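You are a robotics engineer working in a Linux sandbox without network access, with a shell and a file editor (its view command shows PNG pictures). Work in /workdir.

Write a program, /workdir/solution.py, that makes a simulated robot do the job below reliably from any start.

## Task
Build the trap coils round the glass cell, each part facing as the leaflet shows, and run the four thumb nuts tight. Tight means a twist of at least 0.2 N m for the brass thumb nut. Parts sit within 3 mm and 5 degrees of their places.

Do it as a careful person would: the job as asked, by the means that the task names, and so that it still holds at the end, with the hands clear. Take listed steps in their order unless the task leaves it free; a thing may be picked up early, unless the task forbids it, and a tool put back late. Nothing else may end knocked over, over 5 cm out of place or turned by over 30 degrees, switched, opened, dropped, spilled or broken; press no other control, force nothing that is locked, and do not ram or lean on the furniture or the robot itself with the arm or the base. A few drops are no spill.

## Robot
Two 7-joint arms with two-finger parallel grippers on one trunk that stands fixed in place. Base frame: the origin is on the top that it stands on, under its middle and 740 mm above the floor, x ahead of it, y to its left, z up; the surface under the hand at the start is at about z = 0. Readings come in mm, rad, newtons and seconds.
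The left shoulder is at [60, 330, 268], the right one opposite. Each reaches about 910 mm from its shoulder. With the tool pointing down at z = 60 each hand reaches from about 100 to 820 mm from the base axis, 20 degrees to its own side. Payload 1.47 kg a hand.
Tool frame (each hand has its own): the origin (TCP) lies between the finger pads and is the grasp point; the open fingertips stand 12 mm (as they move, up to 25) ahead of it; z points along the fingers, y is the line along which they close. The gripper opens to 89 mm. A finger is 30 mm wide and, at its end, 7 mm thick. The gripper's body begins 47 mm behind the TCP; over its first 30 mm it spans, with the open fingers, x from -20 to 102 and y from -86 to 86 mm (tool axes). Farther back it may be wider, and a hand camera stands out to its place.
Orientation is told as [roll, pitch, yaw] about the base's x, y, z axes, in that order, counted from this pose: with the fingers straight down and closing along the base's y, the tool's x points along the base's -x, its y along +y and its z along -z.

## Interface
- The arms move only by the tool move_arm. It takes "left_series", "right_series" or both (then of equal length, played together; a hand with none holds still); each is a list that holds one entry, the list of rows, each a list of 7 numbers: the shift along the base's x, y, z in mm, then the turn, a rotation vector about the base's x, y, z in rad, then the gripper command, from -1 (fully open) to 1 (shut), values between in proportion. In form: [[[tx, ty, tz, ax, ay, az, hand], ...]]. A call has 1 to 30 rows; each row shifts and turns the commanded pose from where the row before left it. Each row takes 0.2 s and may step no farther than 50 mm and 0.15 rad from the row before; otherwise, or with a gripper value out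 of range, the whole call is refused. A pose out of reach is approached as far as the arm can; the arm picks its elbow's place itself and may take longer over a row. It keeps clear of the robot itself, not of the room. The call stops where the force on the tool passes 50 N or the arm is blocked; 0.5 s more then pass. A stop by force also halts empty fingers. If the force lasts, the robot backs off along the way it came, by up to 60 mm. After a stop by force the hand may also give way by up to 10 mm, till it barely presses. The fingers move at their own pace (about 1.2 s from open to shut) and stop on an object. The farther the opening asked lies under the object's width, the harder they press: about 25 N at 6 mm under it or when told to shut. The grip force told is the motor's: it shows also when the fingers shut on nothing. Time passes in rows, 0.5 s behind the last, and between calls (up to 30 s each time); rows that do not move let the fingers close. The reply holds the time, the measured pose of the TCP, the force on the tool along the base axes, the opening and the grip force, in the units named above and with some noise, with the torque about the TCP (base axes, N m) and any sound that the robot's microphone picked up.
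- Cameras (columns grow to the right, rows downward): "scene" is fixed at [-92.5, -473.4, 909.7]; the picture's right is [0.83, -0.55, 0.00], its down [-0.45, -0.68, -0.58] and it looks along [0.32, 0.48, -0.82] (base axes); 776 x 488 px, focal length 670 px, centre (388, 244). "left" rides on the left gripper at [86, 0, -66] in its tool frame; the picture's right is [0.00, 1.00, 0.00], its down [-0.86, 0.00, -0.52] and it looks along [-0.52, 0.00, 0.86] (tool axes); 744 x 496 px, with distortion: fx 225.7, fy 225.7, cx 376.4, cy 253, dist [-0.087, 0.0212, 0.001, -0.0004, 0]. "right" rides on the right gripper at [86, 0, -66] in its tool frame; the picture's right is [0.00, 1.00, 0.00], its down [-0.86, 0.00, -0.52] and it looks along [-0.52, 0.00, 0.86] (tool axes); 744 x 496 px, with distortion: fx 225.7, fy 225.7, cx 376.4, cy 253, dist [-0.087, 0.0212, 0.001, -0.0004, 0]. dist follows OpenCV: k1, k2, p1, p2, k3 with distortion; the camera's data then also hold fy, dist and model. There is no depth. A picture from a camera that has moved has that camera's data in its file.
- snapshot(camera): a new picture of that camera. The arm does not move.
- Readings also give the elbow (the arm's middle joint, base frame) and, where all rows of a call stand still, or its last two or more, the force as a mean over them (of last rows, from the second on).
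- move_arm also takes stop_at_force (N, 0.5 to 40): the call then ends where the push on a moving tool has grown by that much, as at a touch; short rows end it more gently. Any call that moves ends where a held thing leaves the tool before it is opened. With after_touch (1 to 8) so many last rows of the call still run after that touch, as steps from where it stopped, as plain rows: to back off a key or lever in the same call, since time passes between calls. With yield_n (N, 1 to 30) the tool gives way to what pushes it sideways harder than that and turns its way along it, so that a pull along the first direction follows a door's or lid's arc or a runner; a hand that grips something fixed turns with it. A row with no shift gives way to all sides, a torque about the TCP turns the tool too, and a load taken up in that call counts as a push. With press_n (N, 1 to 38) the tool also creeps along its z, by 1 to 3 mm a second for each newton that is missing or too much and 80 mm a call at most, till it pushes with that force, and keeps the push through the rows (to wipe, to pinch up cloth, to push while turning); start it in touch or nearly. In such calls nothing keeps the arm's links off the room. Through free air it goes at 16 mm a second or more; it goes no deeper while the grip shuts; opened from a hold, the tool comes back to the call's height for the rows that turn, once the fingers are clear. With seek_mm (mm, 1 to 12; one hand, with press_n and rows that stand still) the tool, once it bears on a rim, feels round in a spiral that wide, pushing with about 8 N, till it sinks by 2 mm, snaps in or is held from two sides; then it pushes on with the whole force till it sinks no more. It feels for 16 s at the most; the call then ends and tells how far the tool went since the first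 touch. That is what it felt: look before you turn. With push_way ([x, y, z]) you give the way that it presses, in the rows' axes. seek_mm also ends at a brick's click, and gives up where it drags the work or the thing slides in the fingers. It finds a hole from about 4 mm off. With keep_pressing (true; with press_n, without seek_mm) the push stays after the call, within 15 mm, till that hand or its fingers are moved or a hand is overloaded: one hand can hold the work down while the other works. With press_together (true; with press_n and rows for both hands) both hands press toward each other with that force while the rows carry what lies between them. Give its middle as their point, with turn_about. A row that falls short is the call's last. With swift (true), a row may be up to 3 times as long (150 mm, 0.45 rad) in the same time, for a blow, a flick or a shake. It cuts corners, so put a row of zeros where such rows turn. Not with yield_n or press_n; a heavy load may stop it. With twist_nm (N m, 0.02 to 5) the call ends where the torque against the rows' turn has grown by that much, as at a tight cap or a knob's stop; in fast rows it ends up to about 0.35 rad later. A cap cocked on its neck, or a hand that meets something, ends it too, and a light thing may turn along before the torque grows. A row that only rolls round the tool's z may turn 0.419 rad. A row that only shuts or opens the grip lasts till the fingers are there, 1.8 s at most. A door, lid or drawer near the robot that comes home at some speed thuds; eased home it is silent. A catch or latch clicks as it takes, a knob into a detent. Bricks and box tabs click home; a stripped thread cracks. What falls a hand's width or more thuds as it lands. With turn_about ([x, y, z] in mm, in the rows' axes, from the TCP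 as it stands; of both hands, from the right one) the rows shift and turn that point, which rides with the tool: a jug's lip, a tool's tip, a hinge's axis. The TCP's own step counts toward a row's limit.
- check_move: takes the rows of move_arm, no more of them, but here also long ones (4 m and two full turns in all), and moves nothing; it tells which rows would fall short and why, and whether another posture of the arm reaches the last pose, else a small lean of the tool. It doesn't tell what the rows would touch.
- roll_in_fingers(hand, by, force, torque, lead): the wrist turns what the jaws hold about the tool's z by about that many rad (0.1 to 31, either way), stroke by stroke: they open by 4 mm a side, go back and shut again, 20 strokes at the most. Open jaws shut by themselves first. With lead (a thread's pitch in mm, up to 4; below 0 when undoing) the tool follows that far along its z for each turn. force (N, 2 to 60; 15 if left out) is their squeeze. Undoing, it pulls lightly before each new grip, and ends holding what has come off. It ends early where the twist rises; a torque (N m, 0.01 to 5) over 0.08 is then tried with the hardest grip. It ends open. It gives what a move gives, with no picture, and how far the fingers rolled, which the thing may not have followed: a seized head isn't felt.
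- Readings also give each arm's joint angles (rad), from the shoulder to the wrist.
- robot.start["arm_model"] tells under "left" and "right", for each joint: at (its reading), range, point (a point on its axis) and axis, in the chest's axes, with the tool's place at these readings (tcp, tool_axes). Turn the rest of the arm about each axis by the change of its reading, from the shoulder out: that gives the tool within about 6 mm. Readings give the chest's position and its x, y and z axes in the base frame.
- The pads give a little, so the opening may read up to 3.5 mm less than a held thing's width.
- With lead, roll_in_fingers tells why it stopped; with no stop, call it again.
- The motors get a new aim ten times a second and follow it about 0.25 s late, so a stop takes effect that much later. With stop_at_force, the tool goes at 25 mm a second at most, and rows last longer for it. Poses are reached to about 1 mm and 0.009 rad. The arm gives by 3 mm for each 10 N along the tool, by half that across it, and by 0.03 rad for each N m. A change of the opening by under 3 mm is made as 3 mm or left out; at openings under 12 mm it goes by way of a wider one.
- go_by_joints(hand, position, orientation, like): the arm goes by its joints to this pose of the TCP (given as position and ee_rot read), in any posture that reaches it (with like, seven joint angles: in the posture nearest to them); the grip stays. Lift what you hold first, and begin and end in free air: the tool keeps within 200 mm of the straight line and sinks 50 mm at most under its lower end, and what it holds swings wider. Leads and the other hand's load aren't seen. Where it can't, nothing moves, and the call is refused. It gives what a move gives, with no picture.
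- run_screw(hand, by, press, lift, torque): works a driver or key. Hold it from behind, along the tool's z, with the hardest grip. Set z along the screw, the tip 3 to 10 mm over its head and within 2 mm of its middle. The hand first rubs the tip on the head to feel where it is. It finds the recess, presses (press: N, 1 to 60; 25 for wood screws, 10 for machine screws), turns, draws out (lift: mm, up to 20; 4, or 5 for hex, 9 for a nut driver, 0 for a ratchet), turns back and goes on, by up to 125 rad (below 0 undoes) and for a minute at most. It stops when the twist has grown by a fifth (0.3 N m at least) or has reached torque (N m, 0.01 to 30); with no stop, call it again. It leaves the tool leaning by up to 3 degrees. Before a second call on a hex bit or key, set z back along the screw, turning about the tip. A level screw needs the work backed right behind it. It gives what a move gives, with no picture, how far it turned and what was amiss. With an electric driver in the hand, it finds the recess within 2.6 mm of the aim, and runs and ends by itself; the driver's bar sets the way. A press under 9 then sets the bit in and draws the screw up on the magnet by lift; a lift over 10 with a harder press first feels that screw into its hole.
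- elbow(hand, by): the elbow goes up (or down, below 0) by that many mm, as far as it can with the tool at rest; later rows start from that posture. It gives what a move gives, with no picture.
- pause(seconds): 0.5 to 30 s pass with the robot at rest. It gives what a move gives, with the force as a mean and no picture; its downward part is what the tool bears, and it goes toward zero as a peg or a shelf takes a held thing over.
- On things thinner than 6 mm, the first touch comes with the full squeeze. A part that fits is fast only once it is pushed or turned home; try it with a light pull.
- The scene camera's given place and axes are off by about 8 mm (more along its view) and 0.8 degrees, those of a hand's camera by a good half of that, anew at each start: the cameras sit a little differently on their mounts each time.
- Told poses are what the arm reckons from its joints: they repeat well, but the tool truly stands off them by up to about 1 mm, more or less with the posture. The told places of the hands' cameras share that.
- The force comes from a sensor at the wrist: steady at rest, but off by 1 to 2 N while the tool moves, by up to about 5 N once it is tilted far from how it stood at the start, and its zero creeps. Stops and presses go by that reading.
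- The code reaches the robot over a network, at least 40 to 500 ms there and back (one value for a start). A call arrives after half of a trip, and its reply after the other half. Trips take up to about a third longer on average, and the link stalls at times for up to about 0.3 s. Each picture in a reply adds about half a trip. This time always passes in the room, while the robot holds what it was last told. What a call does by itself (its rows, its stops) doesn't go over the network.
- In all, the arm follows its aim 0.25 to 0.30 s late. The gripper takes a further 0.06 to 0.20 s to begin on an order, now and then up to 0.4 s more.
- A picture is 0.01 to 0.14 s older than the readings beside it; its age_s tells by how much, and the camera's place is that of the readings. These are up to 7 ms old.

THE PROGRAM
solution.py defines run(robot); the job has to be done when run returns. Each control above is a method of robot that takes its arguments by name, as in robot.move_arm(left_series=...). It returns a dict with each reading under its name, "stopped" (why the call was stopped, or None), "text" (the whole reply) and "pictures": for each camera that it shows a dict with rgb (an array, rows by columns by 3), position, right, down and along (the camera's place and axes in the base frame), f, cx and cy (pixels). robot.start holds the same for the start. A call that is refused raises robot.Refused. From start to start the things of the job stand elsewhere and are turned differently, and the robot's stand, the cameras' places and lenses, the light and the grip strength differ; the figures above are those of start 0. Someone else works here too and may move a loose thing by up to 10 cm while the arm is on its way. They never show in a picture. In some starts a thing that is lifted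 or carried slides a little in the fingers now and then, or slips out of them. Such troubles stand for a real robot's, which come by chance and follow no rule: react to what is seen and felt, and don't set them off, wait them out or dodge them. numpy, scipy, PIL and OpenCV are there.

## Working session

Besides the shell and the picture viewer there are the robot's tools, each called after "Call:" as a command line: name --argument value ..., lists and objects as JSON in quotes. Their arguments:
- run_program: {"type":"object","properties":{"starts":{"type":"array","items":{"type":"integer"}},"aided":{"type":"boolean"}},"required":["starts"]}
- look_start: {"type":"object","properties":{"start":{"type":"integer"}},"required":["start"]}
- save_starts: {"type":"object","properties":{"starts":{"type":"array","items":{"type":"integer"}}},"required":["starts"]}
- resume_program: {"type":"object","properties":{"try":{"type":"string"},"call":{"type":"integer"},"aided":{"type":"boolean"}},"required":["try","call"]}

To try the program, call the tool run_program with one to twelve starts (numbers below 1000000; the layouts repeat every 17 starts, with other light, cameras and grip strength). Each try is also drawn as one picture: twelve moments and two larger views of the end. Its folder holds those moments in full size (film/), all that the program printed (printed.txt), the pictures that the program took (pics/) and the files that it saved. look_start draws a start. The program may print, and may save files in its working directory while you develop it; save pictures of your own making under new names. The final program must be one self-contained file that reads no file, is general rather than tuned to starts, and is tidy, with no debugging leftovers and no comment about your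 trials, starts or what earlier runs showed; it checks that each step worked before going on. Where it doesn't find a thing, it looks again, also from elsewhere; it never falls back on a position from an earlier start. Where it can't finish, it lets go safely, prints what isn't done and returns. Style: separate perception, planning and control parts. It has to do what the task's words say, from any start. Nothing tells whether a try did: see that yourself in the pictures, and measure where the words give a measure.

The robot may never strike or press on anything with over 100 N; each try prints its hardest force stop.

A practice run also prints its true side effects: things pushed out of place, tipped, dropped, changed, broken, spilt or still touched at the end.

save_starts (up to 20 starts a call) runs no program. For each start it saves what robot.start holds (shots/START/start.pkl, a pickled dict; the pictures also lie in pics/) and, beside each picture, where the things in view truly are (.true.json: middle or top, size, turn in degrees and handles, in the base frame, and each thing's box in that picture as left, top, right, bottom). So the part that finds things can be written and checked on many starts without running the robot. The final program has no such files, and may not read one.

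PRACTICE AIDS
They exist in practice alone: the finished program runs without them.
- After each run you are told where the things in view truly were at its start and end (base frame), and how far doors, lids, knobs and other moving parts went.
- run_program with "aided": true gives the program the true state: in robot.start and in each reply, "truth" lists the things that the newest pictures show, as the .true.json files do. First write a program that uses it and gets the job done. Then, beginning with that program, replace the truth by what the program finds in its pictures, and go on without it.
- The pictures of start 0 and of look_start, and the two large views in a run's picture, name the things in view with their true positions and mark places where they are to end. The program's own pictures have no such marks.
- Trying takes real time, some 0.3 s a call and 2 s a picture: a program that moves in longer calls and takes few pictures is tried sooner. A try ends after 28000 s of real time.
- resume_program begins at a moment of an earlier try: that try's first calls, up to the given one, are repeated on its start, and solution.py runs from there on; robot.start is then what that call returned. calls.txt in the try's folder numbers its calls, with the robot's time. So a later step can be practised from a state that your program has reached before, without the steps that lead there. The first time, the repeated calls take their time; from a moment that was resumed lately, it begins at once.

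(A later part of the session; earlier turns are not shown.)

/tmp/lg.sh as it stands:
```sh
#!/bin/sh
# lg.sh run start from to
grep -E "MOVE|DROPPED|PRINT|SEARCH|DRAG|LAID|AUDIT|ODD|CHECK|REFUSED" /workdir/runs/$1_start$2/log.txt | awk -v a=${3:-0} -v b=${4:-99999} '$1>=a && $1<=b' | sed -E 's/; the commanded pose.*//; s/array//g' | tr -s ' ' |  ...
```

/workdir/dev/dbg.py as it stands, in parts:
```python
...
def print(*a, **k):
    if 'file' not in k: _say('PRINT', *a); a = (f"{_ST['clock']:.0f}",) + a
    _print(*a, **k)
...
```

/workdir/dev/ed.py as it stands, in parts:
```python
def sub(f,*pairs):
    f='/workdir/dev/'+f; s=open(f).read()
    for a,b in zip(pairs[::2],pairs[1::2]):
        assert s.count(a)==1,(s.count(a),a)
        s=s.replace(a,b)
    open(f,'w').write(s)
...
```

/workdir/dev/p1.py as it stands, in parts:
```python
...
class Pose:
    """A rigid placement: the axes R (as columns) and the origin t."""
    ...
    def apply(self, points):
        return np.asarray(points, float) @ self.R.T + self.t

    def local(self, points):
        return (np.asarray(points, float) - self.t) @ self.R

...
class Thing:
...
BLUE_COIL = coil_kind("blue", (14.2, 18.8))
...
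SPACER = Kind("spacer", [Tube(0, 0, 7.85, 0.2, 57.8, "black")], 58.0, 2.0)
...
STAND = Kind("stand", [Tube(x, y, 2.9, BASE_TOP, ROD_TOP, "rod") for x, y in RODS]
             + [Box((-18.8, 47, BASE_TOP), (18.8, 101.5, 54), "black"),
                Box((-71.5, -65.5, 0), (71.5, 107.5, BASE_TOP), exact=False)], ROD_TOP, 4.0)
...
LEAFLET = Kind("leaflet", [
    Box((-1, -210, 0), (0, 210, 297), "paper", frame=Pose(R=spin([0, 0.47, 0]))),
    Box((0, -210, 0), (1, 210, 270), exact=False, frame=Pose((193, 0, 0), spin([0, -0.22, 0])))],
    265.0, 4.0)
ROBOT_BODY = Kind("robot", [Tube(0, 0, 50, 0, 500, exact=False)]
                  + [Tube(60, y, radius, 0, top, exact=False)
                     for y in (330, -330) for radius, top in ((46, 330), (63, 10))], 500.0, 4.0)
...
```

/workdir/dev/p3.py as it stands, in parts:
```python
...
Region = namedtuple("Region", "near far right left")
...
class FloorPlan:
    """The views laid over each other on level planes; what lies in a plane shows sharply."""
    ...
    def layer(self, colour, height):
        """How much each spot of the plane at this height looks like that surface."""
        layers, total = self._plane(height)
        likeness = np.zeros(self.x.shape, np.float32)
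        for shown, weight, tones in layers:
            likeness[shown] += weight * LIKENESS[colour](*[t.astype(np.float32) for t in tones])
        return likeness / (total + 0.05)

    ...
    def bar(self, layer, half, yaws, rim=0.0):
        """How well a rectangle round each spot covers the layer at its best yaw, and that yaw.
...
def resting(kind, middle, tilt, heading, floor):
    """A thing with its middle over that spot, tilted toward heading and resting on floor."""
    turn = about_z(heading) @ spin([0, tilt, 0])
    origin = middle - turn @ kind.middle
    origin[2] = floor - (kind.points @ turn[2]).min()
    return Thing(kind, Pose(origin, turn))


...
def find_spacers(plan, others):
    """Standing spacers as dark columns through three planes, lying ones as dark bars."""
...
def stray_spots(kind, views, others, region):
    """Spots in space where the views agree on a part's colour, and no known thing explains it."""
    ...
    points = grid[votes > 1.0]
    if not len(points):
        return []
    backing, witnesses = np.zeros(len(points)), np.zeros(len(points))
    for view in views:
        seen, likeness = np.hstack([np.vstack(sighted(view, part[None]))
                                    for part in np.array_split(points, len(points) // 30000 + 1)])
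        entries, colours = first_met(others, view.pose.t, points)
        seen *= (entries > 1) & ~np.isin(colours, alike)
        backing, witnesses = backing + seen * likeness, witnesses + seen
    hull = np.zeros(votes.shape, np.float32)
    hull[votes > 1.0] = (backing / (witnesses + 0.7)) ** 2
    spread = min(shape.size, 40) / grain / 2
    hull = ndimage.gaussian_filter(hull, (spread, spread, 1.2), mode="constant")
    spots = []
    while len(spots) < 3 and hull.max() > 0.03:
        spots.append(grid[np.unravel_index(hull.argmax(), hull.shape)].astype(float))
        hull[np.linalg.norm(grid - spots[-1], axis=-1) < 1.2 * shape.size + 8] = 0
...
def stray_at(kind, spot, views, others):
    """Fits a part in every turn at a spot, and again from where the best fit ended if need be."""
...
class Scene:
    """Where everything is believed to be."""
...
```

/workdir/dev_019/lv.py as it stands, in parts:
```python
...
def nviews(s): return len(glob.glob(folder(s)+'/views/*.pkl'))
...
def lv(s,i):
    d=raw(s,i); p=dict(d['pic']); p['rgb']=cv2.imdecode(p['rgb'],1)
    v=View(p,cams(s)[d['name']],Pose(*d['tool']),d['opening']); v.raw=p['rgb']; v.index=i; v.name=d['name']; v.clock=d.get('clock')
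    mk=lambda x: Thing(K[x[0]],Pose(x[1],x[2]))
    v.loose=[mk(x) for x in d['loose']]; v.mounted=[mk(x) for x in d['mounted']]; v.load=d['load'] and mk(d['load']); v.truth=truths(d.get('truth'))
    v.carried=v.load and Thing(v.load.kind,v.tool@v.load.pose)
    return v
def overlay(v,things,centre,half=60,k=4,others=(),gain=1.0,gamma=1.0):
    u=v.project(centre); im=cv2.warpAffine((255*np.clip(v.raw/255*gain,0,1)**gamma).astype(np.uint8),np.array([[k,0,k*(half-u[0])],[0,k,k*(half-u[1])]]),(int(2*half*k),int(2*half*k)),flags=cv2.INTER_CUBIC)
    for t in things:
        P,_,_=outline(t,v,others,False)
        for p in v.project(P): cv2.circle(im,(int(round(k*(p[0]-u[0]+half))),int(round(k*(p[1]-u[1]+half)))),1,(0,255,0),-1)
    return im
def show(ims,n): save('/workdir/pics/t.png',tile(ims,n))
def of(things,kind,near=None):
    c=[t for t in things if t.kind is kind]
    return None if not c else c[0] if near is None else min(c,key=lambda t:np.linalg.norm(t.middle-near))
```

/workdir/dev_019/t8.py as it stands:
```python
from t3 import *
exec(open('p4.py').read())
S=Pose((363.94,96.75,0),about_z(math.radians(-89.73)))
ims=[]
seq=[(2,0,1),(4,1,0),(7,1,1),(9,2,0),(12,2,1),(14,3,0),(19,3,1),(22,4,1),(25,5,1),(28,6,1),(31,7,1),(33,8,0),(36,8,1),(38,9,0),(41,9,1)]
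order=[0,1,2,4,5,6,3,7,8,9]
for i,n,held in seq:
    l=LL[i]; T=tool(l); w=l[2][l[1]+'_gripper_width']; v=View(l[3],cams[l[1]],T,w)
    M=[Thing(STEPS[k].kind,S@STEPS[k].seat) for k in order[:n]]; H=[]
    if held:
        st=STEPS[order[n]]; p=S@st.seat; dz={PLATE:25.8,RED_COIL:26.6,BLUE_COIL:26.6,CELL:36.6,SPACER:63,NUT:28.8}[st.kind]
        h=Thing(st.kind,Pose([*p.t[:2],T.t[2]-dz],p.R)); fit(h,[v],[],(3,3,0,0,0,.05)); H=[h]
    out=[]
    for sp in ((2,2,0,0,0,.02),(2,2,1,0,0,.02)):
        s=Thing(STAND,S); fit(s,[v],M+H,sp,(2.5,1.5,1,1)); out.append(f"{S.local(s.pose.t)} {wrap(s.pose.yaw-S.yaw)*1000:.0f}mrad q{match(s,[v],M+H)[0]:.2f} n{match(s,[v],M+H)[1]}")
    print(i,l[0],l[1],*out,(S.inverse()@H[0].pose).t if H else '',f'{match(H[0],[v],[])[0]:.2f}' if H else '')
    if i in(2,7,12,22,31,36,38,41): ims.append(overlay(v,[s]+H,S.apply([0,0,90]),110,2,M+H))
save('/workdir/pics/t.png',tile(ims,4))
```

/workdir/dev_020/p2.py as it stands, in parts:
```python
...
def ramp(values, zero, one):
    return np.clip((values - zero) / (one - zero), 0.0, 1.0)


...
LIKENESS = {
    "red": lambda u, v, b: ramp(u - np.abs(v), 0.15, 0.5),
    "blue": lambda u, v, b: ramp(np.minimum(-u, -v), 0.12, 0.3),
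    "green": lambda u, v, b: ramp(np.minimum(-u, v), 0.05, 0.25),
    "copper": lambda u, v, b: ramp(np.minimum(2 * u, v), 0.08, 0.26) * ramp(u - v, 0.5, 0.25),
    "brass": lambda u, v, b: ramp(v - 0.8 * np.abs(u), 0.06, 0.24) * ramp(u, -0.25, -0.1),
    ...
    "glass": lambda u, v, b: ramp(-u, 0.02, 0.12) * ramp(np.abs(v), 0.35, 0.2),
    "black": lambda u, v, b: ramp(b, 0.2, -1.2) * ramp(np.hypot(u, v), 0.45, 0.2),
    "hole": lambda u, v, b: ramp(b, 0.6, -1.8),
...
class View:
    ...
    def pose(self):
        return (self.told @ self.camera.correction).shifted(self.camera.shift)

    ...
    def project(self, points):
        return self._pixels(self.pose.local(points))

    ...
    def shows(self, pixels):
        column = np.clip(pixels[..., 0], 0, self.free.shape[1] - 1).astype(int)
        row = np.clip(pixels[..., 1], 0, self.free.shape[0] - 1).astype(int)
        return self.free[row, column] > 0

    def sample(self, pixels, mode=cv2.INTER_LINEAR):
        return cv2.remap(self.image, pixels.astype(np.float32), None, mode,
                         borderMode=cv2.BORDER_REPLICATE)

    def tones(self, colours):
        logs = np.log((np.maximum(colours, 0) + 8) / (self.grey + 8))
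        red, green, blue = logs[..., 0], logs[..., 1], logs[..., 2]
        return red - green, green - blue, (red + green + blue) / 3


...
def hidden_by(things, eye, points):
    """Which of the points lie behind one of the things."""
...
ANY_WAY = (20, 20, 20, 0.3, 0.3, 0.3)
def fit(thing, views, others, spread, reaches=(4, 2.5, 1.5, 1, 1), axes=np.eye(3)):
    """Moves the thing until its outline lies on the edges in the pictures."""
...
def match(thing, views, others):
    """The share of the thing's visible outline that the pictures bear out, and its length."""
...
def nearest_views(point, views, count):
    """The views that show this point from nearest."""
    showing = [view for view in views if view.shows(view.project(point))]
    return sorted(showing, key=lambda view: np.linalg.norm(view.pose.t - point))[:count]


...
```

```bash
cd /workdir && /tmp/lg.sh 025 64 0 99999 150 | grep -E "spacer|Spacer" | cut -c1-150 | sed -n 1,60p; grep -h GAUGE runs/02[25]_start*/log.txt | grep -v "shift \[0. 0. 0.\]" | sed -E 's/.*shift/shift/; s/stand.*//'
```

```text
 318.6 c182 MOVE spacer [ 331.49 -238.83 36.8 ] arm -1 seat from t0 w15.2 roll0.00 lean 0 0 twist 3.1 4.3 D216
 340.7 c196 DROPPED spacer [397.8, 125.9, 247.5] S [ 24.15 -10.11 247.5 ]
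 340.7 c196 PRINT Spacer: it slipped out of the fingers.
 353.5 c205 SEARCH [34, 35, 36] MISSING [] spacer [543. 168. 33.] t59
 376.9 c212 MOVE spacer [ 204.53 -251.85 28.8 ] arm -1 seat from t0 w15.2 roll0.00 lean 15 15 twist 3.2 1.2 D168
 436.5 c252 MOVE spacer [ 253.44 -314.68 36.8 ] arm 1 seat from t0 w15.2 roll0.00 lean 15 15 twist 2.5 3.6 D542
 496.6 c291 MOVE spacer [ 487.3 -293.12 7.16] arm -1 relay [ 270. -150. -0.2] t0 from t90 w15.2 roll0.00 lean 30 60 twist 3.0 5.0 D503
 540.0 c311 MOVE spacer [ 270.36 -150.84 28.8 ] arm 1 seat from t0 w15.2 roll0.00 lean 0 0 twist 3.3 3.6 D451
 592.0 c349 DRAG spacer [543.49 167.72 33.38] None
 592.0 c349 PRINT Spacer: there is no way to take it.
 609.0 c359 SEARCH [48, 49, 50] MISSING [] spacer [720. 290. 30.] t9
 609.0 c359 DRAG spacer [719.78 289.72 29.69] None
 609.0 c359 PRINT Spacer: there is no way to take it.
 628.3 c365 SEARCH [51, 52] MISSING [] spacer [624. 295. 145.] t129
 628.3 c365 DRAG spacer [624.09 295. 144.85] (1, ([613.63, 334.04, 183.45]), 29, ([ 0., 70., 0.]))
 657.9 c379 SEARCH [53, 54, 55] MISSING [] spacer [491. 102. 7.] t90
 657.9 c379 DRAG spacer [490.83 102.28 7.47] None
 657.9 c379 PRINT Spacer: there is no way to take it.
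 680.4 c388 SEARCH [56, 57, 58] MISSING [] spacer [544. 169. 30.] t62
 707.5 c400 AUDIT [59, 60, 61, 62] stand moved [-0.05 0.11 0. ] 0.11 copper plate 0.37/163 | red coil 0.55/390 | glass cell 0.50/508 | spacer 0.57/199
 707.5 c400 DRAG spacer [544.15 168.72 30.02] None
 707.5 c400 PRINT Spacer: there is no way to take it.
 724.1 c409 SEARCH [63, 64, 65] MISSING [] spacer [470. 24. 7.] t90
 724.1 c409 DRAG spacer [470.29 23.83 7.01] None
 724.1 c409 PRINT Spacer: there is no way to take it.
 744.1 c418 SEARCH [66, 67, 68] MISSING [] spacer [488. 95. 8.] t89
 744.1 c418 DRAG spacer [488.48 95.18 8.15] None
 744.1 c418 PRINT Spacer: there is no way to take it.
 764.9 c427 SEARCH [69, 70, 71] MISSING [] spacer [540. 207. 21.] t110
 786.9 c439 AUDIT [72, 73, 74, 75] stand moved [ 0.06 -0.1 0. ] 0.01 copper plate 0.40/163 | red coil 0.52/391 | glass cell 0.49/508 | spacer 0.55/199
 786.9 c439 DRAG spacer [539.94 206.76 20.64] None
 786.9 c439 PRINT Spacer: there is no way to take it.
 801.8 c448 SEARCH [76, 77, 78] MISSING [] spacer [720. 268. 10.] t90
 801.8 c448 DRAG spacer [720.37 268.29 9.82] None
 801.8 c448 PRINT Spacer: there is no way to take it.
 821.1 c454 SEARCH [79, 80] MISSING [] spacer [657. 252. 91.] t48
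 821.1 c454 DRAG spacer [657.08 251.96 91.35] None
 821.1 c454 PRINT Spacer: there is no way to take it.
 838.7 c463 SEARCH [81, 82, 83] MISSING [] spacer [473. 29. 8.] t90
 838.7 c463 DRAG spacer [473.28 29.44 7.95] None
 838.7 c463 PRINT Spacer: there is no way to take it.
 861.8 c472 SEARCH [84, 85, 86] MISSING [] spacer [491. 106. 8.] t91
 861.8 c472 DRAG spacer [490.8 106.27 8.23] None
 861.8 c472 PRINT Spacer: there is no way to take it.
 885.8 c481 SEARCH [87, 88, 89] MISSING [] spacer [399. 125. 77.] t1
 885.8 c482 MOVE spacer [399.22 124.6 77.36] arm 1 seat from t1 w15.2 roll-0.01 lean 1 0 twist 2.4 3.1 D327
 953.1 c524 AUDIT [93, 94, 95, 96] stand moved [ 0.02 -0.13 0. ] -0.01 copper plate 0.39/158 | red coil 0.57/357 | glass cell 0.51/505 | spacer 0.57/1
 1408.8 c814 AUDIT [129, 130, 131, 132] stand moved [-0.06 0.01 0. ] -0.06 copper plate 0.43/127 | red coil 0.40/136 | glass cell 0.63/268 | spacer 0.
shift [-1.31 -0.55 -0.  ] offset [-1.46  0.24 -0.  ] 
shift [ 2.08  0.29 -0.  ] offset [ 1.75 -0.45 -0.  ] 
shift [-1.14 -1.88 -0.  ] offset [-1.22 -0.95 -0.  ] 
shift [-1.52 -1.35 -0.  ] offset [-1.36 -0.66 -0.  ] 
shift [-1.25  1.98 -0.  ] offset [-0.43  1.82 -0.  ] 
shift [-0.26 -2.46  0.  ] offset [-1.09 -1.98  0.  ] 
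shift [ 0.93 -1.41 -0.  ] offset [-0.04 -1.29 -0.  ] 
shift [-1.13 -0.37 -0.  ] offset [-1.23  0.39 -0.  ] 
shift [-0.84  0.93  0.  ] offset [-0.29  1.21  0.  ] 
shift [ 1.29 -0.92 -0.  ] offset [ 0.65 -0.57 -0.  ] 
shift [-2.06  0.05 -0.  ] offset [-1.41  0.55 -0.  ] 
shift [-0.67  0.51 -0.  ] offset [ 0.07  0.18 -0.  ] 
shift [ 1.    0.06 -0.  ] offset [ 0.73 -0.87 -0.  ] 
```

```bash
cd /workdir && cat dev/lv.py; cat dev/ed.py
```

```text
import sys,time,pickle,glob,re,os
sys.path.insert(0,"/workdir/dev")
exec(''.join(open(f'/workdir/dev/p{i}.py').read() for i in (1,2,3,4)))
from cam import save,tile
np.set_printoptions(precision=2,suppress=True,linewidth=170)
K={k.name:k for k in (*STOCK,ROBOT_BODY)}
NAME={'coil stand':(STAND,(0,-21,-57)),'copper cooling plate':(PLATE,(6.2,0,-4)),'red coil':(RED_COIL,(-4.2,0,-9.5)),'blue coil':(BLUE_COIL,(-4.2,0,-9.5)),'glass vacuum cell':(CELL,(0,35.5,-22)),'black spacer':(SPACER,(0,0,-29)),'brass thumb nut':(NUT,(0,0,-7.5)),'peg board':(BOARD,(0,0,-12))}
def truths(T):
    out=[]
    for t in T or []:
        if t['name'] in NAME:
            k,o=NAME[t['name']]; R=about_z(math.radians(t['yaw'])); th=Thing(k,Pose(np.array(t['centre'])+R@o,R)); th.tilt=t['tilt']; th.raw=t; out.append(th)
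    return out
def folder(s): return s if isinstance(s,str) else sorted(glob.glob(f'/workdir/runs/*_start{s}'))[-1]
def nviews(s): return len(glob.glob(folder(s)+'/views/*.pkl'))
def raw(s,i): return pickle.load(open(f'{folder(s)}/views/{i}.pkl','rb'))
_cams={}
def cams(s):
    if s not in _cams:
        c={}
        for i in range(nviews(s)-1,-1,-1):
            d=raw(s,i)
            if d['name'] not in c:
                c[d['name']]=k=Camera(); k.correction=Pose(*d['corr']); k.shift=d['shift']
            if len(c)==2: break
        _cams[s]=c
    return _cams[s]
def lv(s,i):
    d=raw(s,i); p=dict(d['pic']); p['rgb']=cv2.imdecode(p['rgb'],1)
    v=View(p,cams(s)[d['name']],Pose(*d['tool']),d['opening']); v.raw=p['rgb']; v.index=i; v.name=d['name']; v.clock=d.get('clock')
    mk=lambda x: Thing(K[x[0]],Pose(x[1],x[2]))
    v.loose=[mk(x) for x in d['loose']]; v.mounted=[mk(x) for x in d['mounted']]; v.load=d['load'] and mk(d['load']); v.truth=truths(d.get('truth'))
    v.carried=v.load and Thing(v.load.kind,v.tool@v.load.pose)
    return v
def overlay(v,things,centre,half=60,k=4,others=(),gain=1.0,gamma=1.0):
    u=v.project(centre); im=cv2.warpAffine((255*np.clip(v.raw/255*gain,0,1)**gamma).astype(np.uint8),np.array([[k,0,k*(half-u[0])],[0,k,k*(half-u[1])]]),(int(2*half*k),int(2*half*k)),flags=cv2.INTER_CUBIC)
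    for t in things:
        P,_,_=outline(t,v,others,False)
        for p in v.project(P): cv2.circle(im,(int(round(k*(p[0]-u[0]+half))),int(round(k*(p[1]-u[1]+half)))),1,(0,255,0),-1)
    return im
def show(ims,n): save('/workdir/pics/t.png',tile(ims,n))
def of(things,kind,near=None):
    c=[t for t in things if t.kind is kind]
    return None if not c else c[0] if near is None else min(c,key=lambda t:np.linalg.norm(t.middle-near))
def sub(f,*pairs):
    f='/workdir/dev/'+f; s=open(f).read()
    for a,b in zip(pairs[::2],pairs[1::2]):
        assert s.count(a)==1,(s.count(a),a)
        s=s.replace(a,b)
    open(f,'w').write(s)
def cut(f,a,b,new):
    """replaces from the start of a up to (not including) b"""
    f='/workdir/dev/'+f; s=open(f).read(); assert s.count(a)==1,(s.count(a),a)
    i=s.index(a); j=s.index(b,i+1) if b else len(s); open(f,'w').write(s[:i]+new+s[j:])
```

```bash
cd /workdir && cat > /tmp/a.py <<'E'
exec(open('/workdir/dev/lv.py').read())
s='/workdir/runs/025_start64'
vs=[lv(s,i) for i in (34,35,36)]
st=of(vs[0].loose,STAND)
show([overlay(v,[],st.pose.apply((0,20,30)),half=130,k=2) for v in vs],3)
v=vs[0]; others=[Thing(ROBOT_BODY,Pose())]+v.loose+v.mounted
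sc=Scene(); 
reg=Region(180,620,-100,340)
sp=stray_spots(SPACER,vs,others,reg); print(sp)
for p in sp:
    t,q=stray_at(SPACER,p,vs,others); print(t.middle,math.degrees(t.pose.tilt),q)
t=resting(SPACER,np.array([399.2,124.6,0]),0,0,48); fit(t,vs,others,ANY_WAY); print(t.middle,match(t,vs,others))
E
python3 /tmp/a.py
```

```text
[array([508., 116.,  14.]), array([508., 160.,  10.]), array([536., 180.,  62.])]
[516.03 135.42   0.33] 89.71403872016204 0.42595890467712216
[515.92 164.89   0.27] 89.79824021632696 0.4197278252484183
[543.36 168.21  33.04] 121.34156196392816 0.7024537615134054
[399.13 124.5   76.53] (0.5219275275530587, 171)
```

View /workdir/pics/t.png

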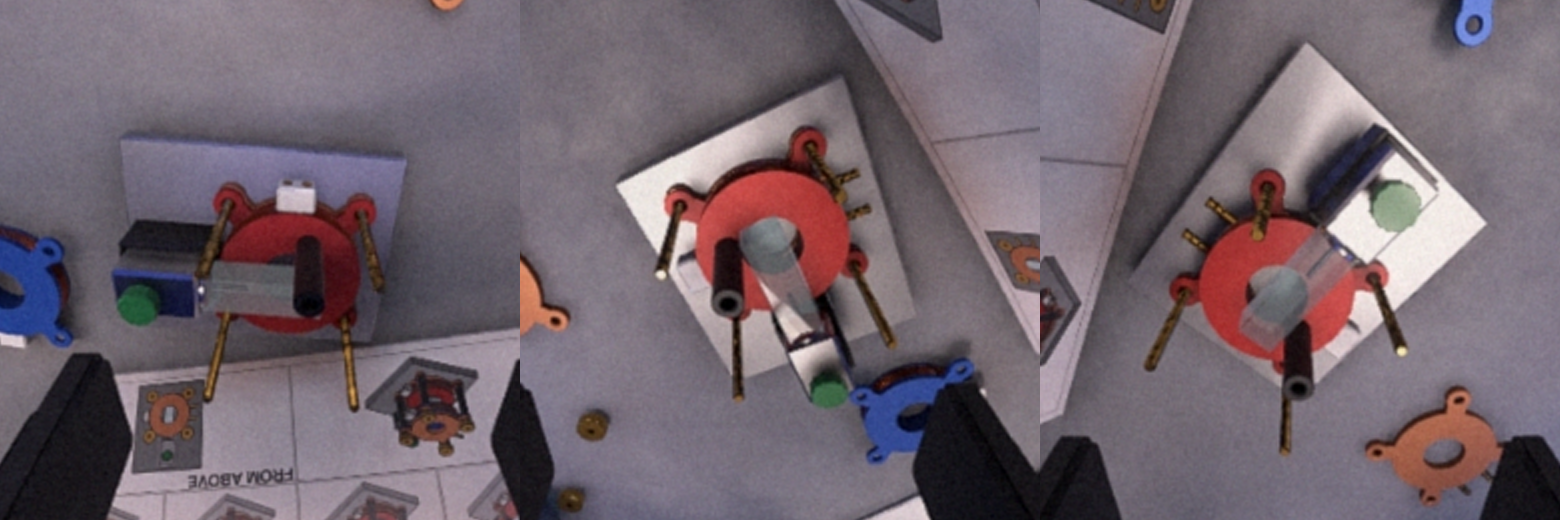

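```bash
cd /workdir && cat > /tmp/a.py <<'E'
exec(open('/workdir/dev/lv.py').read())
s='/workdir/runs/025_start64'
vs=[lv(s,i) for i in (34,35,36)]
for v in vs:
    P=np.array([[(399.2,124.6,z) for z in (55,65,75,85,95)]])
    t=v.tones(v.sample(v.project(P))); print('spacer',np.array(t)[:,0].T.round(2).tolist(), LIKENESS['black'](*t))
    st=of(v.loose,STAND)
    P=st.pose.apply([[(30,10,48),(-30,10,48),(44,0,40),(0,-44,40),(-44,0,40)]]); t=v.tones(v.sample(v.project(P))); print('red',np.array(t)[:,0].T.round(2).tolist())
    b=of(v.loose,BLUE_COIL)
    P=b.pose.apply([[(30,10,19),(44,0,10),(0,-44,10),(-44,0,10)]]); t=v.tones(v.sample(v.project(P))); print('blue',np.array(t)[:,0].T.round(2).tolist())
lf=of(vs[0].loose,LEAFLET); sheet=lf.pose@LEAFLET.shapes[0].pose
for p in ([543,168,33],[720,290,30],[624,295,145],[491,102,7],[470,24,7],[540,207,21],[657,252,91],[516,135,0]): print(p, sheet.local(p), lf.pose.local(p))
E
python3 /tmp/a.py; cat dev/t8.py | head -30; cat dev/t9.py
```

```text
spacer [[0.27000001072883606, 0.03999999910593033, -1.340000033378601], [0.3100000023841858, 0.019999999552965164, -1.340000033378601], [0.23999999463558197, -0.009999999776482582, -1.3600000143051147], [0.30000001192092896, -0.029999999329447746, -1.5], [0.10999999940395355, -0.1599999964237213, -1.6399999856948853]] [[0.73 0.56 0.82 0.59 1.  ]]
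red [[1.1399999856948853, -0.03999999910593033, -0.6899999976158142], [0.3799999952316284, 0.05999999865889549, -0.4000000059604645], [0.029999999329447746, 0.09000000357627869, 0.44999998807907104], [0.6100000143051147, -0.07999999821186066, -0.8899999856948853], [1.1699999570846558, 0.009999999776482582, -0.9599999785423279]]
blue [[-0.550000011920929, -0.6200000047683716, -0.47999998927116394], [-0.5600000023841858, -0.6299999952316284, -0.49000000953674316], [-0.5299999713897705, -0.6499999761581421, -0.47999998927116394], [0.46000000834465027, -0.25, -1.0800000429153442]]
spacer [[0.41999998688697815, 0.03999999910593033, -1.5199999809265137], [0.5600000023841858, -0.05999999865889549, -1.649999976158142], [0.46000000834465027, 0.019999999552965164, -1.659999966621399], [0.47999998927116394, -0.07000000029802322, -1.600000023841858], [0.03999999910593033, 0.10000000149011612, -0.5]] [[0.12 0.   0.   0.   0.5 ]]
red [[0.47999998927116394, -0.019999999552965164, -1.690000057220459], [0.9599999785423279, 0.15000000596046448, -0.28999999165534973], [0.5299999713897705, 0.11999999731779099, 0.05000000074505806], [0.8999999761581421, 0.23999999463558197, -1.5299999713897705], [0.8299999833106995, 0.15000000596046448, -0.3499999940395355]]
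blue [[-0.05000000074505806, 0.009999999776482582, -1.590000033378601], [0.009999999776482582, -0.029999999329447746, -1.5299999713897705], [-0.3100000023841858, -0.4399999976158142, -0.5099999904632568], [-0.11999999731779099, -0.23000000417232513, -0.3499999940395355]]
spacer [[0.2800000011920929, 0.07999999821186066, -1.5499999523162842], [0.3700000047683716, -0.03999999910593033, -1.649999976158142], [0.3499999940395355, 0.009999999776482582, -1.6399999856948853], [0.3499999940395355, 0.03999999910593033, -1.5700000524520874], [0.10000000149011612, 0.07999999821186066, -0.8700000047683716]] [[0.62 0.32 0.4  0.4  0.76]]
red [[0.8799999952316284, 0.12999999523162842, -0.17000000178813934], [1.0, 0.15000000596046448, -0.38999998569488525], [0.7900000214576721, 0.12999999523162842, -0.12999999523162842], [1.100000023841858, 0.10000000149011612, -0.4699999988079071], [0.8299999833106995, 0.14000000059604645, -0.5600000023841858]]
blue [[-0.3199999928474426, -0.4399999976158142, -0.03999999910593033], [-0.3499999940395355, -0.44999998807907104, -0.09000000357627869], [-0.28999999165534973, -0.38999998569488525, 0.10000000149011612], [-0.2199999988079071, -0.3100000023841858, 0.1899999976158142]]
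[543, 168, 33] [   1.05   77.82 -111.21] [17.37 77.82 33.  ]
[720, 290, 30] [160.42 199.47 -33.62] [194.61 199.47  30.  ]
[624, 295, 145] [ 22.76 204.66  25.44] [ 98.62 204.66 145.  ]
[491, 102, 7] [ -33.65   11.92 -158.  ] [-34.75  11.92   7.  ]
[470, 24, 7] [ -52.51  -66.04 -167.58] [-55.9  -66.04   7.  ]
[540, 207, 21] [   3.87  116.82 -123.23] [ 14.45 116.82  21.  ]
[657, 252, 91] [ 76.56 161.6   -7.8 ] [131.54 161.6   91.  ]
[516, 135, 0] [  -8.14   44.87 -152.89] [-9.69 44.87 -0.  ]
import sys
exec(open('/workdir/dev/t7.py').read().split("if __name__")[0])
rng=np.random.default_rng(int(sys.argv[1])); N=int(sys.argv[2])
cases=[(NUT,math.pi),(NUT,QUARTER),(NUT,.75),(NUT,0),(SPACER,QUARTER),(CELL,QUARTER),(CELL,0),(PLATE,0)]
for it in range(N):
    n=int(rng.choice([0,1,2,3,4,5,6,7,8,9,10,11,12,13,14,16])); s=scene(n); kind,tilt=cases[it%len(cases)]
    k=max(i for i,st in enumerate(STEPS) if st.kind is kind)
    for st in STEPS[:k]:
        s.loose.remove(s.of(st.kind)[0]); s.mounted.append(Thing(st.kind,s.stand.pose@st.seat))
    old=s.of(kind)[0]; s.loose.remove(old); rel=Relief(s)
    for tries in range(1000):
        f=rng.random(); p=old.middle*f+(1-f)*s.stand.pose.t+np.append(rng.normal(0,60,2),0)
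        floor=0; l=s.stand.pose.local(p)
        if abs(l[0])<70 and -64<l[1]<106: floor=BASE_TOP
        th=resting(kind,p,tilt,rng.random()*TURN,floor)
        if (th.points[:,2]>=rel.layers[0][rel._cells(th.points)]-0.6).all(): break
    s.loose.append(th); out=[]; arms,cur=fresh(); ok=do_step(s,STEPS[k],arms,cur,out,[th])
    print(n,kind.name,round(tilt,2),'floor',floor,'S',s.stand.pose.local(th.middle)[:2],'OK' if ok else 'FAIL',sum('RELAY' in o and 'NOROUTE' not in o for o in out),'relays',sum('NOROUTE' in o for o in out),'noroute',max([int(o.split()[-1][:-1]) for o in out if o[-1]=='s']+[0]),'s',flush=True)
    if not ok or len(out)>4: [print("      ",o) for o in out[:2]+out[2:][-1:]]
exec(open('/workdir/dev/lv.py').read())
src=open('/workdir/dev/t7.py').read(); exec(src[src.index('def do_step'):src.index('def play')])
np.set_printoptions(precision=0)
for s,idx,kind in ((48,(57,58,59),PLATE),(50,(25,26,27),PLATE),(49,(74,75,76),NUT),(39,(72,73,74),NUT),(44,(55,56,57),NUT)):
    V=[lv(s,i) for i in idx]; v=V[0]; sc=Scene(); sc.loose=list(v.loose); sc.mounted=list(v.mounted); sc.table=Region(*pickle.load(open(f'/tmp/table{s%17 if s%17!=15 else 7}.pkl','rb')))
    t=[t for t in v.truth if t.kind is kind and t.tilt>5][0]; c=np.array(t.raw['centre'],float)
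    sc.last_seen=[resting(kind,c,0,0,0)]; before=list(sc.loose); t0=time.time()
    sc.search(V,sc.round_about(c,220)); new=[x for x in sc.loose if x not in before]
    print(s,'truth',c,t.tilt,'found',[(x.middle,round(math.degrees(x.pose.tilt)),sc.on_stand(x)) for x in new],round(time.time()-t0),'s')
    out=[]; arms,cur=fresh(); do_step(sc,STEPS[len(sc.mounted)],arms,cur,out,new[:1],True); [print('    ',o) for o in out]
```

```bash
cd /workdir && cp -r dev dev_025 && cat > /tmp/e.py <<'E'
exec(open('/workdir/dev/ed.py').read())
sub('p2.py','''"black": lambda u, v, b: ramp(b, 0.2, -1.2) * ramp(np.hypot(u, v), 0.45, 0.2),''','''"black": lambda u, v, b: ramp(b, 0.2, -1.2) * ramp(np.hypot(u, v) - 0.3 * ramp(b, -0.8, -1.6), 0.45, 0.2),''')
sub('p3.py','''        seen *= (entries > 1) & ~np.isin(colours, alike)
''','''        seen *= (entries > 1) * ~np.isin(colours, alike) * np.where(colours == "paper", 0.3, 1.0)
''')
E
python3 /tmp/e.py; cat > /tmp/a.py <<'E'
exec(open('/workdir/dev/lv.py').read())
s='/workdir/runs/025_start64'
def dark(t,vs,others):
    out=[]
    P=t.pose.apply([(0,0,z) for z in range(8,52,4)])
    for v in vs:
        px=v.project(P); ok=v.shows(px)&~hidden_by(others,v.pose.t,P)
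        out+=list(v.tones(v.sample(px[None]))[2][0][ok])
    return np.percentile(out,[25,50,75]) if out else None
for idx,c in (((34,35,36),(398,126)),((53,54,55),(624,295)),((63,64,65),(544,168)),((81,82,83),(657,252))):
    vs=[lv(s,i) for i in idx]
    v=vs[0]; others=[Thing(ROBOT_BODY,Pose())]+v.loose+v.mounted
    reg=Region(c[0]-220,min(c[0]+220,730),c[1]-220,c[1]+220)
    plan=FloorPlan(vs,reg)
    for t,q in find_spacers(plan,others):
        if q>0.3: print(idx,'plan',t.middle,round(math.degrees(t.pose.tilt)),round(q,2),dark(t,vs,others))
    for p in stray_spots(SPACER,vs,others,reg):
        t,q=stray_at(SPACER,p,vs,others); print(idx,'stray',p,t.middle,round(math.degrees(t.pose.tilt)),round(q,2),dark(t,vs,others))
    for t in v.loose+v.mounted:
        if t.kind is SPACER: o=[x for x in others if x is not t]; print('   known',t.middle,match(t,vs,o),dark(t,vs,o))
E
python3 /tmp/a.py
```

```text
(34, 35, 36) stray [398. 122.  82.] [399.14 124.6   76.48] 0 0.59 [-1.63 -1.57 -1.39]
(34, 35, 36) stray [506. 118.  14.] [515.99 131.56   0.48] 91 0.44 [-0.55 -0.5  -0.46]
(34, 35, 36) stray [506. 162.  10.] [515.99 154.99   0.2 ] 91 0.42 [-0.56 -0.53 -0.44]
   known [ 487.3  -293.12    7.16] (0.7943758067067321, 36) [-1.38 -1.36 -1.35]
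   known [ 204.53 -251.85   28.8 ] (0.7332479399377438, 35) [-1.6  -1.54 -1.5 ]
   known [ 253.33 -313.66   36.8 ] (0.6901919694752565, 33) [-1.28 -1.24 -1.2 ]
(53, 54, 55) plan [497.13 129.14   7.51] 90 0.59 [-0.85 -0.54 -0.46]
(53, 54, 55) plan [494.9  120.09   7.34] 90 0.63 [-0.82 -0.55 -0.36]
(53, 54, 55) plan [490.66 101.73   7.49] 90 0.62 [-0.73 -0.57 -0.44]
(53, 54, 55) plan [485.94  80.36   7.5 ] 90 0.54 [-0.73 -0.7  -0.51]
(53, 54, 55) stray [660. 223.  14.] [618.84 294.21 140.37] 23 0.42 [-1.08 -1.02 -0.98]
(53, 54, 55) stray [696. 239.  38.] [721.78 243.37   8.01] 90 0.48 [-1.78 -1.68 -1.51]
(53, 54, 55) stray [700. 219.  78.] [705.44 190.55  59.07] 136 0.32 [-2.05 -1.97 -1.69]
   known [389.44 158.6   62.5 ] (0.7169609228967857, 83) None
   known [448.25  61.95  62.5 ] (0.518350431206056, 51) None
   known [467.17 139.68  62.5 ] (0.6073717284383651, 109) None
(63, 64, 65) plan [678.95 304.51  28.8 ] 0 0.34 [-0.99 -0.89 -0.88]
(63, 64, 65) plan [514.84 149.87   7.05] 90 0.39 [-0.38 -0.33 -0.29]
(63, 64, 65) plan [469.99  22.51   7.18] 90 0.45 None
(63, 64, 65) stray [712.  64. 130.] [754.57   6.63 -99.58] 30 0.23 [-1.73 -1.69 -1.68]
(63, 64, 65) stray [712. 172. 126.] [719.4  266.89  17.68] 85 0.47 [-1.4  -1.32 -1.24]
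(63, 64, 65) stray [712. 324.  14.] [715.44 267.56  42.36] 87 0.49 [-1.3  -1.24 -1.11]
   known [389.29 158.65  62.5 ] (0.5311414990537955, 128) None
   known [448.3   62.12  62.5 ] (0.4812508130447142, 123) None
   known [467.06 139.89  62.5 ] (0.6087337146527572, 145) None
(81, 82, 83) plan [497.66 128.97   7.78] 90 0.62 [-0.83 -0.79 -0.35]
(81, 82, 83) plan [473.32  29.55   7.93] 90 0.63 [-0.78 -0.74 -0.65]
(81, 82, 83) plan [493.79 112.17   7.57] 90 0.62 [-0.82 -0.77 -0.4 ]
(81, 82, 83) plan [488.29  88.8    7.7 ] 90 0.63 [-0.84 -0.79 -0.39]
(81, 82, 83) plan [483.34  69.27   7.61] 90 0.62 [-0.81 -0.76 -0.39]
(81, 82, 83) stray [713. 320.  18.] [720.04 272.22  12.25] 92 0.5 [-1.34 -1.28 -1.2 ]
(81, 82, 83) stray [701. 260.  54.] [720.12 260.12  11.71] 91 0.54 [-1.62 -1.39 -1.3 ]
(81, 82, 83) stray [713. 144. 126.] [779.97  43.08  50.02] 32 0.7 [-0.67 -0.56 -0.46]
   known [389.34 158.55  62.5 ] (0.725370762364686, 99) None
   known [448.36  62.03  62.5 ] (0.4762546457193917, 63) None
   known [467.12 139.8   62.5 ] (0.607304840504753, 108) None
```

```bash
cd /workdir && cat > /tmp/a.py <<'E'
exec(open('/workdir/dev/lv.py').read())
def dark(t,vs,others):
    out=[]
    P=t.pose.apply([(0,0,z) for z in range(8,52,4)])
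    for v in nearest_views(t.middle,vs,5):
        px=v.project(P); ok=v.shows(px)&~hidden_by(others,v.pose.t,P)
        out+=list(v.tones(v.sample(px[None]))[2][0][ok])
    return np.percentile(out,[35,50]).round(2).tolist() if out else None
for s in sorted(glob.glob('/workdir/runs/0[12]*_start*')):
    if nviews(s)<22: continue
    try:
        vs=[lv(s,i) for i in range(12)]; v=lv(s,21)
    except Exception as e: continue
    print(s[-11:],[dark(t,vs,[x for x in v.loose if x is not t]) for t in v.loose if t.kind is SPACER])
E
python3 /tmp/a.py; cat dev/t1b.py
```

```text
014_start17 [[-0.65, -0.63], [-1.31, -1.24], [-1.49, -1.34], [-1.51, -1.46]]
014_start21 [[-1.46, -1.44], [-1.41, -1.38], [-1.39, -1.34], [-1.47, -1.44]]
014_start30 [[-1.21, -1.19], [-1.08, -1.03], [-1.41, -1.35], [-1.14, -1.09]]
019_start34 [[-0.65, -0.62], [-1.38, -1.28], [-1.28, -1.25], [-1.55, -1.53]]
019_start36 [[-1.06, -1.04], [-1.05, -1.02], [-0.75, -0.72], [-1.48, -1.4]]
019_start38 [[-1.49, -1.44], [-1.5, -1.45], [-1.49, -1.45], [-1.39, -1.29]]
019_start39 [[-1.44, -1.39], [-1.45, -1.42], [-0.89, -0.85], [-1.43, -1.31]]
019_start40 [[-1.54, -1.51], [-1.48, -1.41], [-1.54, -1.53], [-1.31, -1.29]]
019_start42 [[-1.55, -1.53], [-1.34, -1.32], [-1.49, -1.47], [-1.42, -1.36]]
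019_start44 [[-1.37, -1.31], [-1.03, -0.99], [-1.46, -1.42], [-1.55, -1.5]]
019_start46 [[-1.46, -1.44], [-1.51, -1.47], [-1.15, -1.07], [-1.38, -1.36]]
019_start47 [[-1.05, -1.03], [-1.1, -1.07], [-1.43, -1.36], [-1.14, -1.09]]
019_start48 [[-1.39, -1.31], [-0.97, -0.94], [-1.49, -1.45], [-1.0, -0.84]]
019_start49 [[-1.48, -1.4], [-1.52, -1.49], [-1.19, -1.1], [-1.28, -1.22]]
019_start50 [[-1.39, -1.36], [-1.59, -1.57], [-1.37, -1.35], [-1.71, -1.65]]
020_start34 [[-0.63, -0.62], [-1.42, -1.3], [-1.29, -1.26], [-1.57, -1.53]]
020_start39 [[-1.43, -1.38], [-1.45, -1.42], [-0.9, -0.84], [-1.42, -1.3]]
020_start40 [[-1.54, -1.51], [-1.48, -1.4], [-1.53, -1.51], [-1.32, -1.29]]
020_start44 [[-1.33, -1.28], [-1.03, -1.0], [-1.5, -1.42], [-1.55, -1.5]]
020_start46 [[-1.52, -1.45], [-1.38, -1.35], [-1.45, -1.42], [-1.13, -1.07]]
020_start48 [[-1.4, -1.35], [-0.96, -0.93], [-1.01, -0.86], [-1.49, -1.44]]
020_start49 [[-1.47, -1.38], [-1.53, -1.5], [-1.17, -1.04], [-1.33, -1.29]]
020_start50 [[-1.37, -1.35], [-1.62, -1.61], [-1.38, -1.35], [-1.71, -1.67]]
022_start51 [[-0.56, -0.53], [-1.28, -1.26], [-1.56, -1.52], [-1.39, -1.36]]
022_start52 [[-1.43, -1.38], [-1.47, -1.46], [-1.58, -1.55], [-1.23, -0.89]]
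022_start53 [[-1.04, -0.97], [-0.97, -0.95], [-0.69, -0.67], [-1.51, -1.4]]
022_start54 [[-1.24, -1.18], [-1.37, -1.3], [-1.37, -1.35], [-1.01, -0.98]]
025_start55 [[-1.41, -1.39], [-1.42, -1.35], [-1.32, -1.3], [-1.49, -1.44]]
025_start56 [[-1.38, -1.33], [-1.35, -1.26], [-1.39, -1.37], [-0.94, -0.9]]
025_start57 [[-1.51, -1.47], [-1.42, -1.36], [-1.34, -1.28], [-1.51, -1.49]]
025_start58 [[-1.35, -1.31], [-1.54, -1.49], [-0.99, -0.93], [-0.82, -0.79]]
025_start59 [[-1.41, -1.38], [-1.6, -1.59], [-1.43, -1.39], [-1.46, -1.42]]
025_start60 [[-1.29, -1.27], [-1.08, -1.04], [-1.6, -1.53], [-1.43, -1.39]]
025_start61 [[-1.54, -1.49], [-1.18, -1.12], [-1.56, -1.55], [-1.54, -1.52]]
025_start62 [[-1.68, -1.63], [-1.71, -1.66], [-1.39, -1.35], [-1.39, -1.37]]
025_start63 [[-1.36, -1.32], [-1.12, -1.02], [-1.47, -1.4], [-1.43, -1.38]]
025_start64 [[-1.15, -1.12], [-1.05, -1.0], [-1.38, -1.33], [-1.08, -0.98]]
import sys
exec(open('/workdir/dev/t1.py').read().split("if __name__")[0])
for n in [int(a) for a in sys.argv[1:]]:
    t0=time.time(); L,TT,cams,V=setup(n); S=[v for v in V if v.tag=='survey']
    sc=Scene(); sc.table=find_table(S); G=rough_rings(S,sc.table)
    for a,c in cams.items():
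        th=[Thing(g.kind,g.pose) for g in G]
        calibrate(c,[v for v in S if v.arm==a],th,[],(6,4,3,2,1.5,1,1))
    sc.search(S,sc.table); bad=[]
    for t in TT:
        c=[o for o in sc.loose if o.kind is t.kind]; o=min(c,key=lambda o:np.linalg.norm(o.middle-t.middle)) if c else None
        if o is None: bad.append(f'NO {t.kind.name}'); continue
        d=np.linalg.norm(o.middle-t.middle); a=math.degrees(o.pose.tilt)-t.tilt if t.kind in ROUND else math.degrees(wrap(o.pose.yaw-t.pose.yaw))
        if d>4 or abs(a)>4: bad.append(f'{t.kind.name} {d:.0f}mm {a:.0f}d')
    print(n,np.round(sc.table),'rings',len(G),bad,round(time.time()-t0))
    pickle.dump([(t.kind.name,t.pose.t,t.pose.R) for t in sc.loose],open(f'/tmp/scene{n}.pkl','wb')); pickle.dump(tuple(sc.table),open(f'/tmp/table{n}.pkl','wb'))
```

```bash
cd /workdir && cat > /tmp/a.py <<'E'
exec(open('/workdir/dev/lv.py').read())
def sc(vs,c):
    plan=FloorPlan(vs,Region(c[0]-90,c[0]+90,c[1]-90,c[1]+90))
    score,_=plan.bar(plan.layer("black", 8), (28, 7), np.arange(16) * math.pi / 16, 6)
    return round(float(score[np.hypot(plan.x-c[0],plan.y-c[1])<8].max()),2)
for s in sorted(glob.glob('/workdir/runs/0[12]*_start*')):
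    if nviews(s)<22 or '020' in s: continue
    v=lv(s,21); L=[t for t in v.loose if t.kind is SPACER and t.pose.tilt>1]
    if L:
        vs=[lv(s,i) for i in range(12)]; print(s[-11:],[(sc(vs,t.middle), round(match(t,nearest_views(t.middle,vs,5),[x for x in v.loose if x is not t])[0],2)) for t in L])
s='/workdir/runs/025_start64'
for idx,cs in (((53,54,55),((497,129),(490,101),(486,80))),((81,82,83),((497,129),(473,29),(488,88)))):
    vs=[lv(s,i) for i in idx]; print([sc(vs,c) for c in cs])
E
python3 /tmp/a.py
```

```text
014_start17 [(0.6, 0.87)]
014_start30 [(0.65, 0.87)]
019_start34 [(0.58, 0.82)]
019_start36 [(0.51, 0.85)]
019_start47 [(0.69, 0.9)]
022_start51 [(0.6, 0.85)]
022_start53 [(0.5, 0.79)]
025_start64 [(0.7, 0.88)]
[0.4, 0.37, 0.34]
[0.41, 0.43, 0.36]
```

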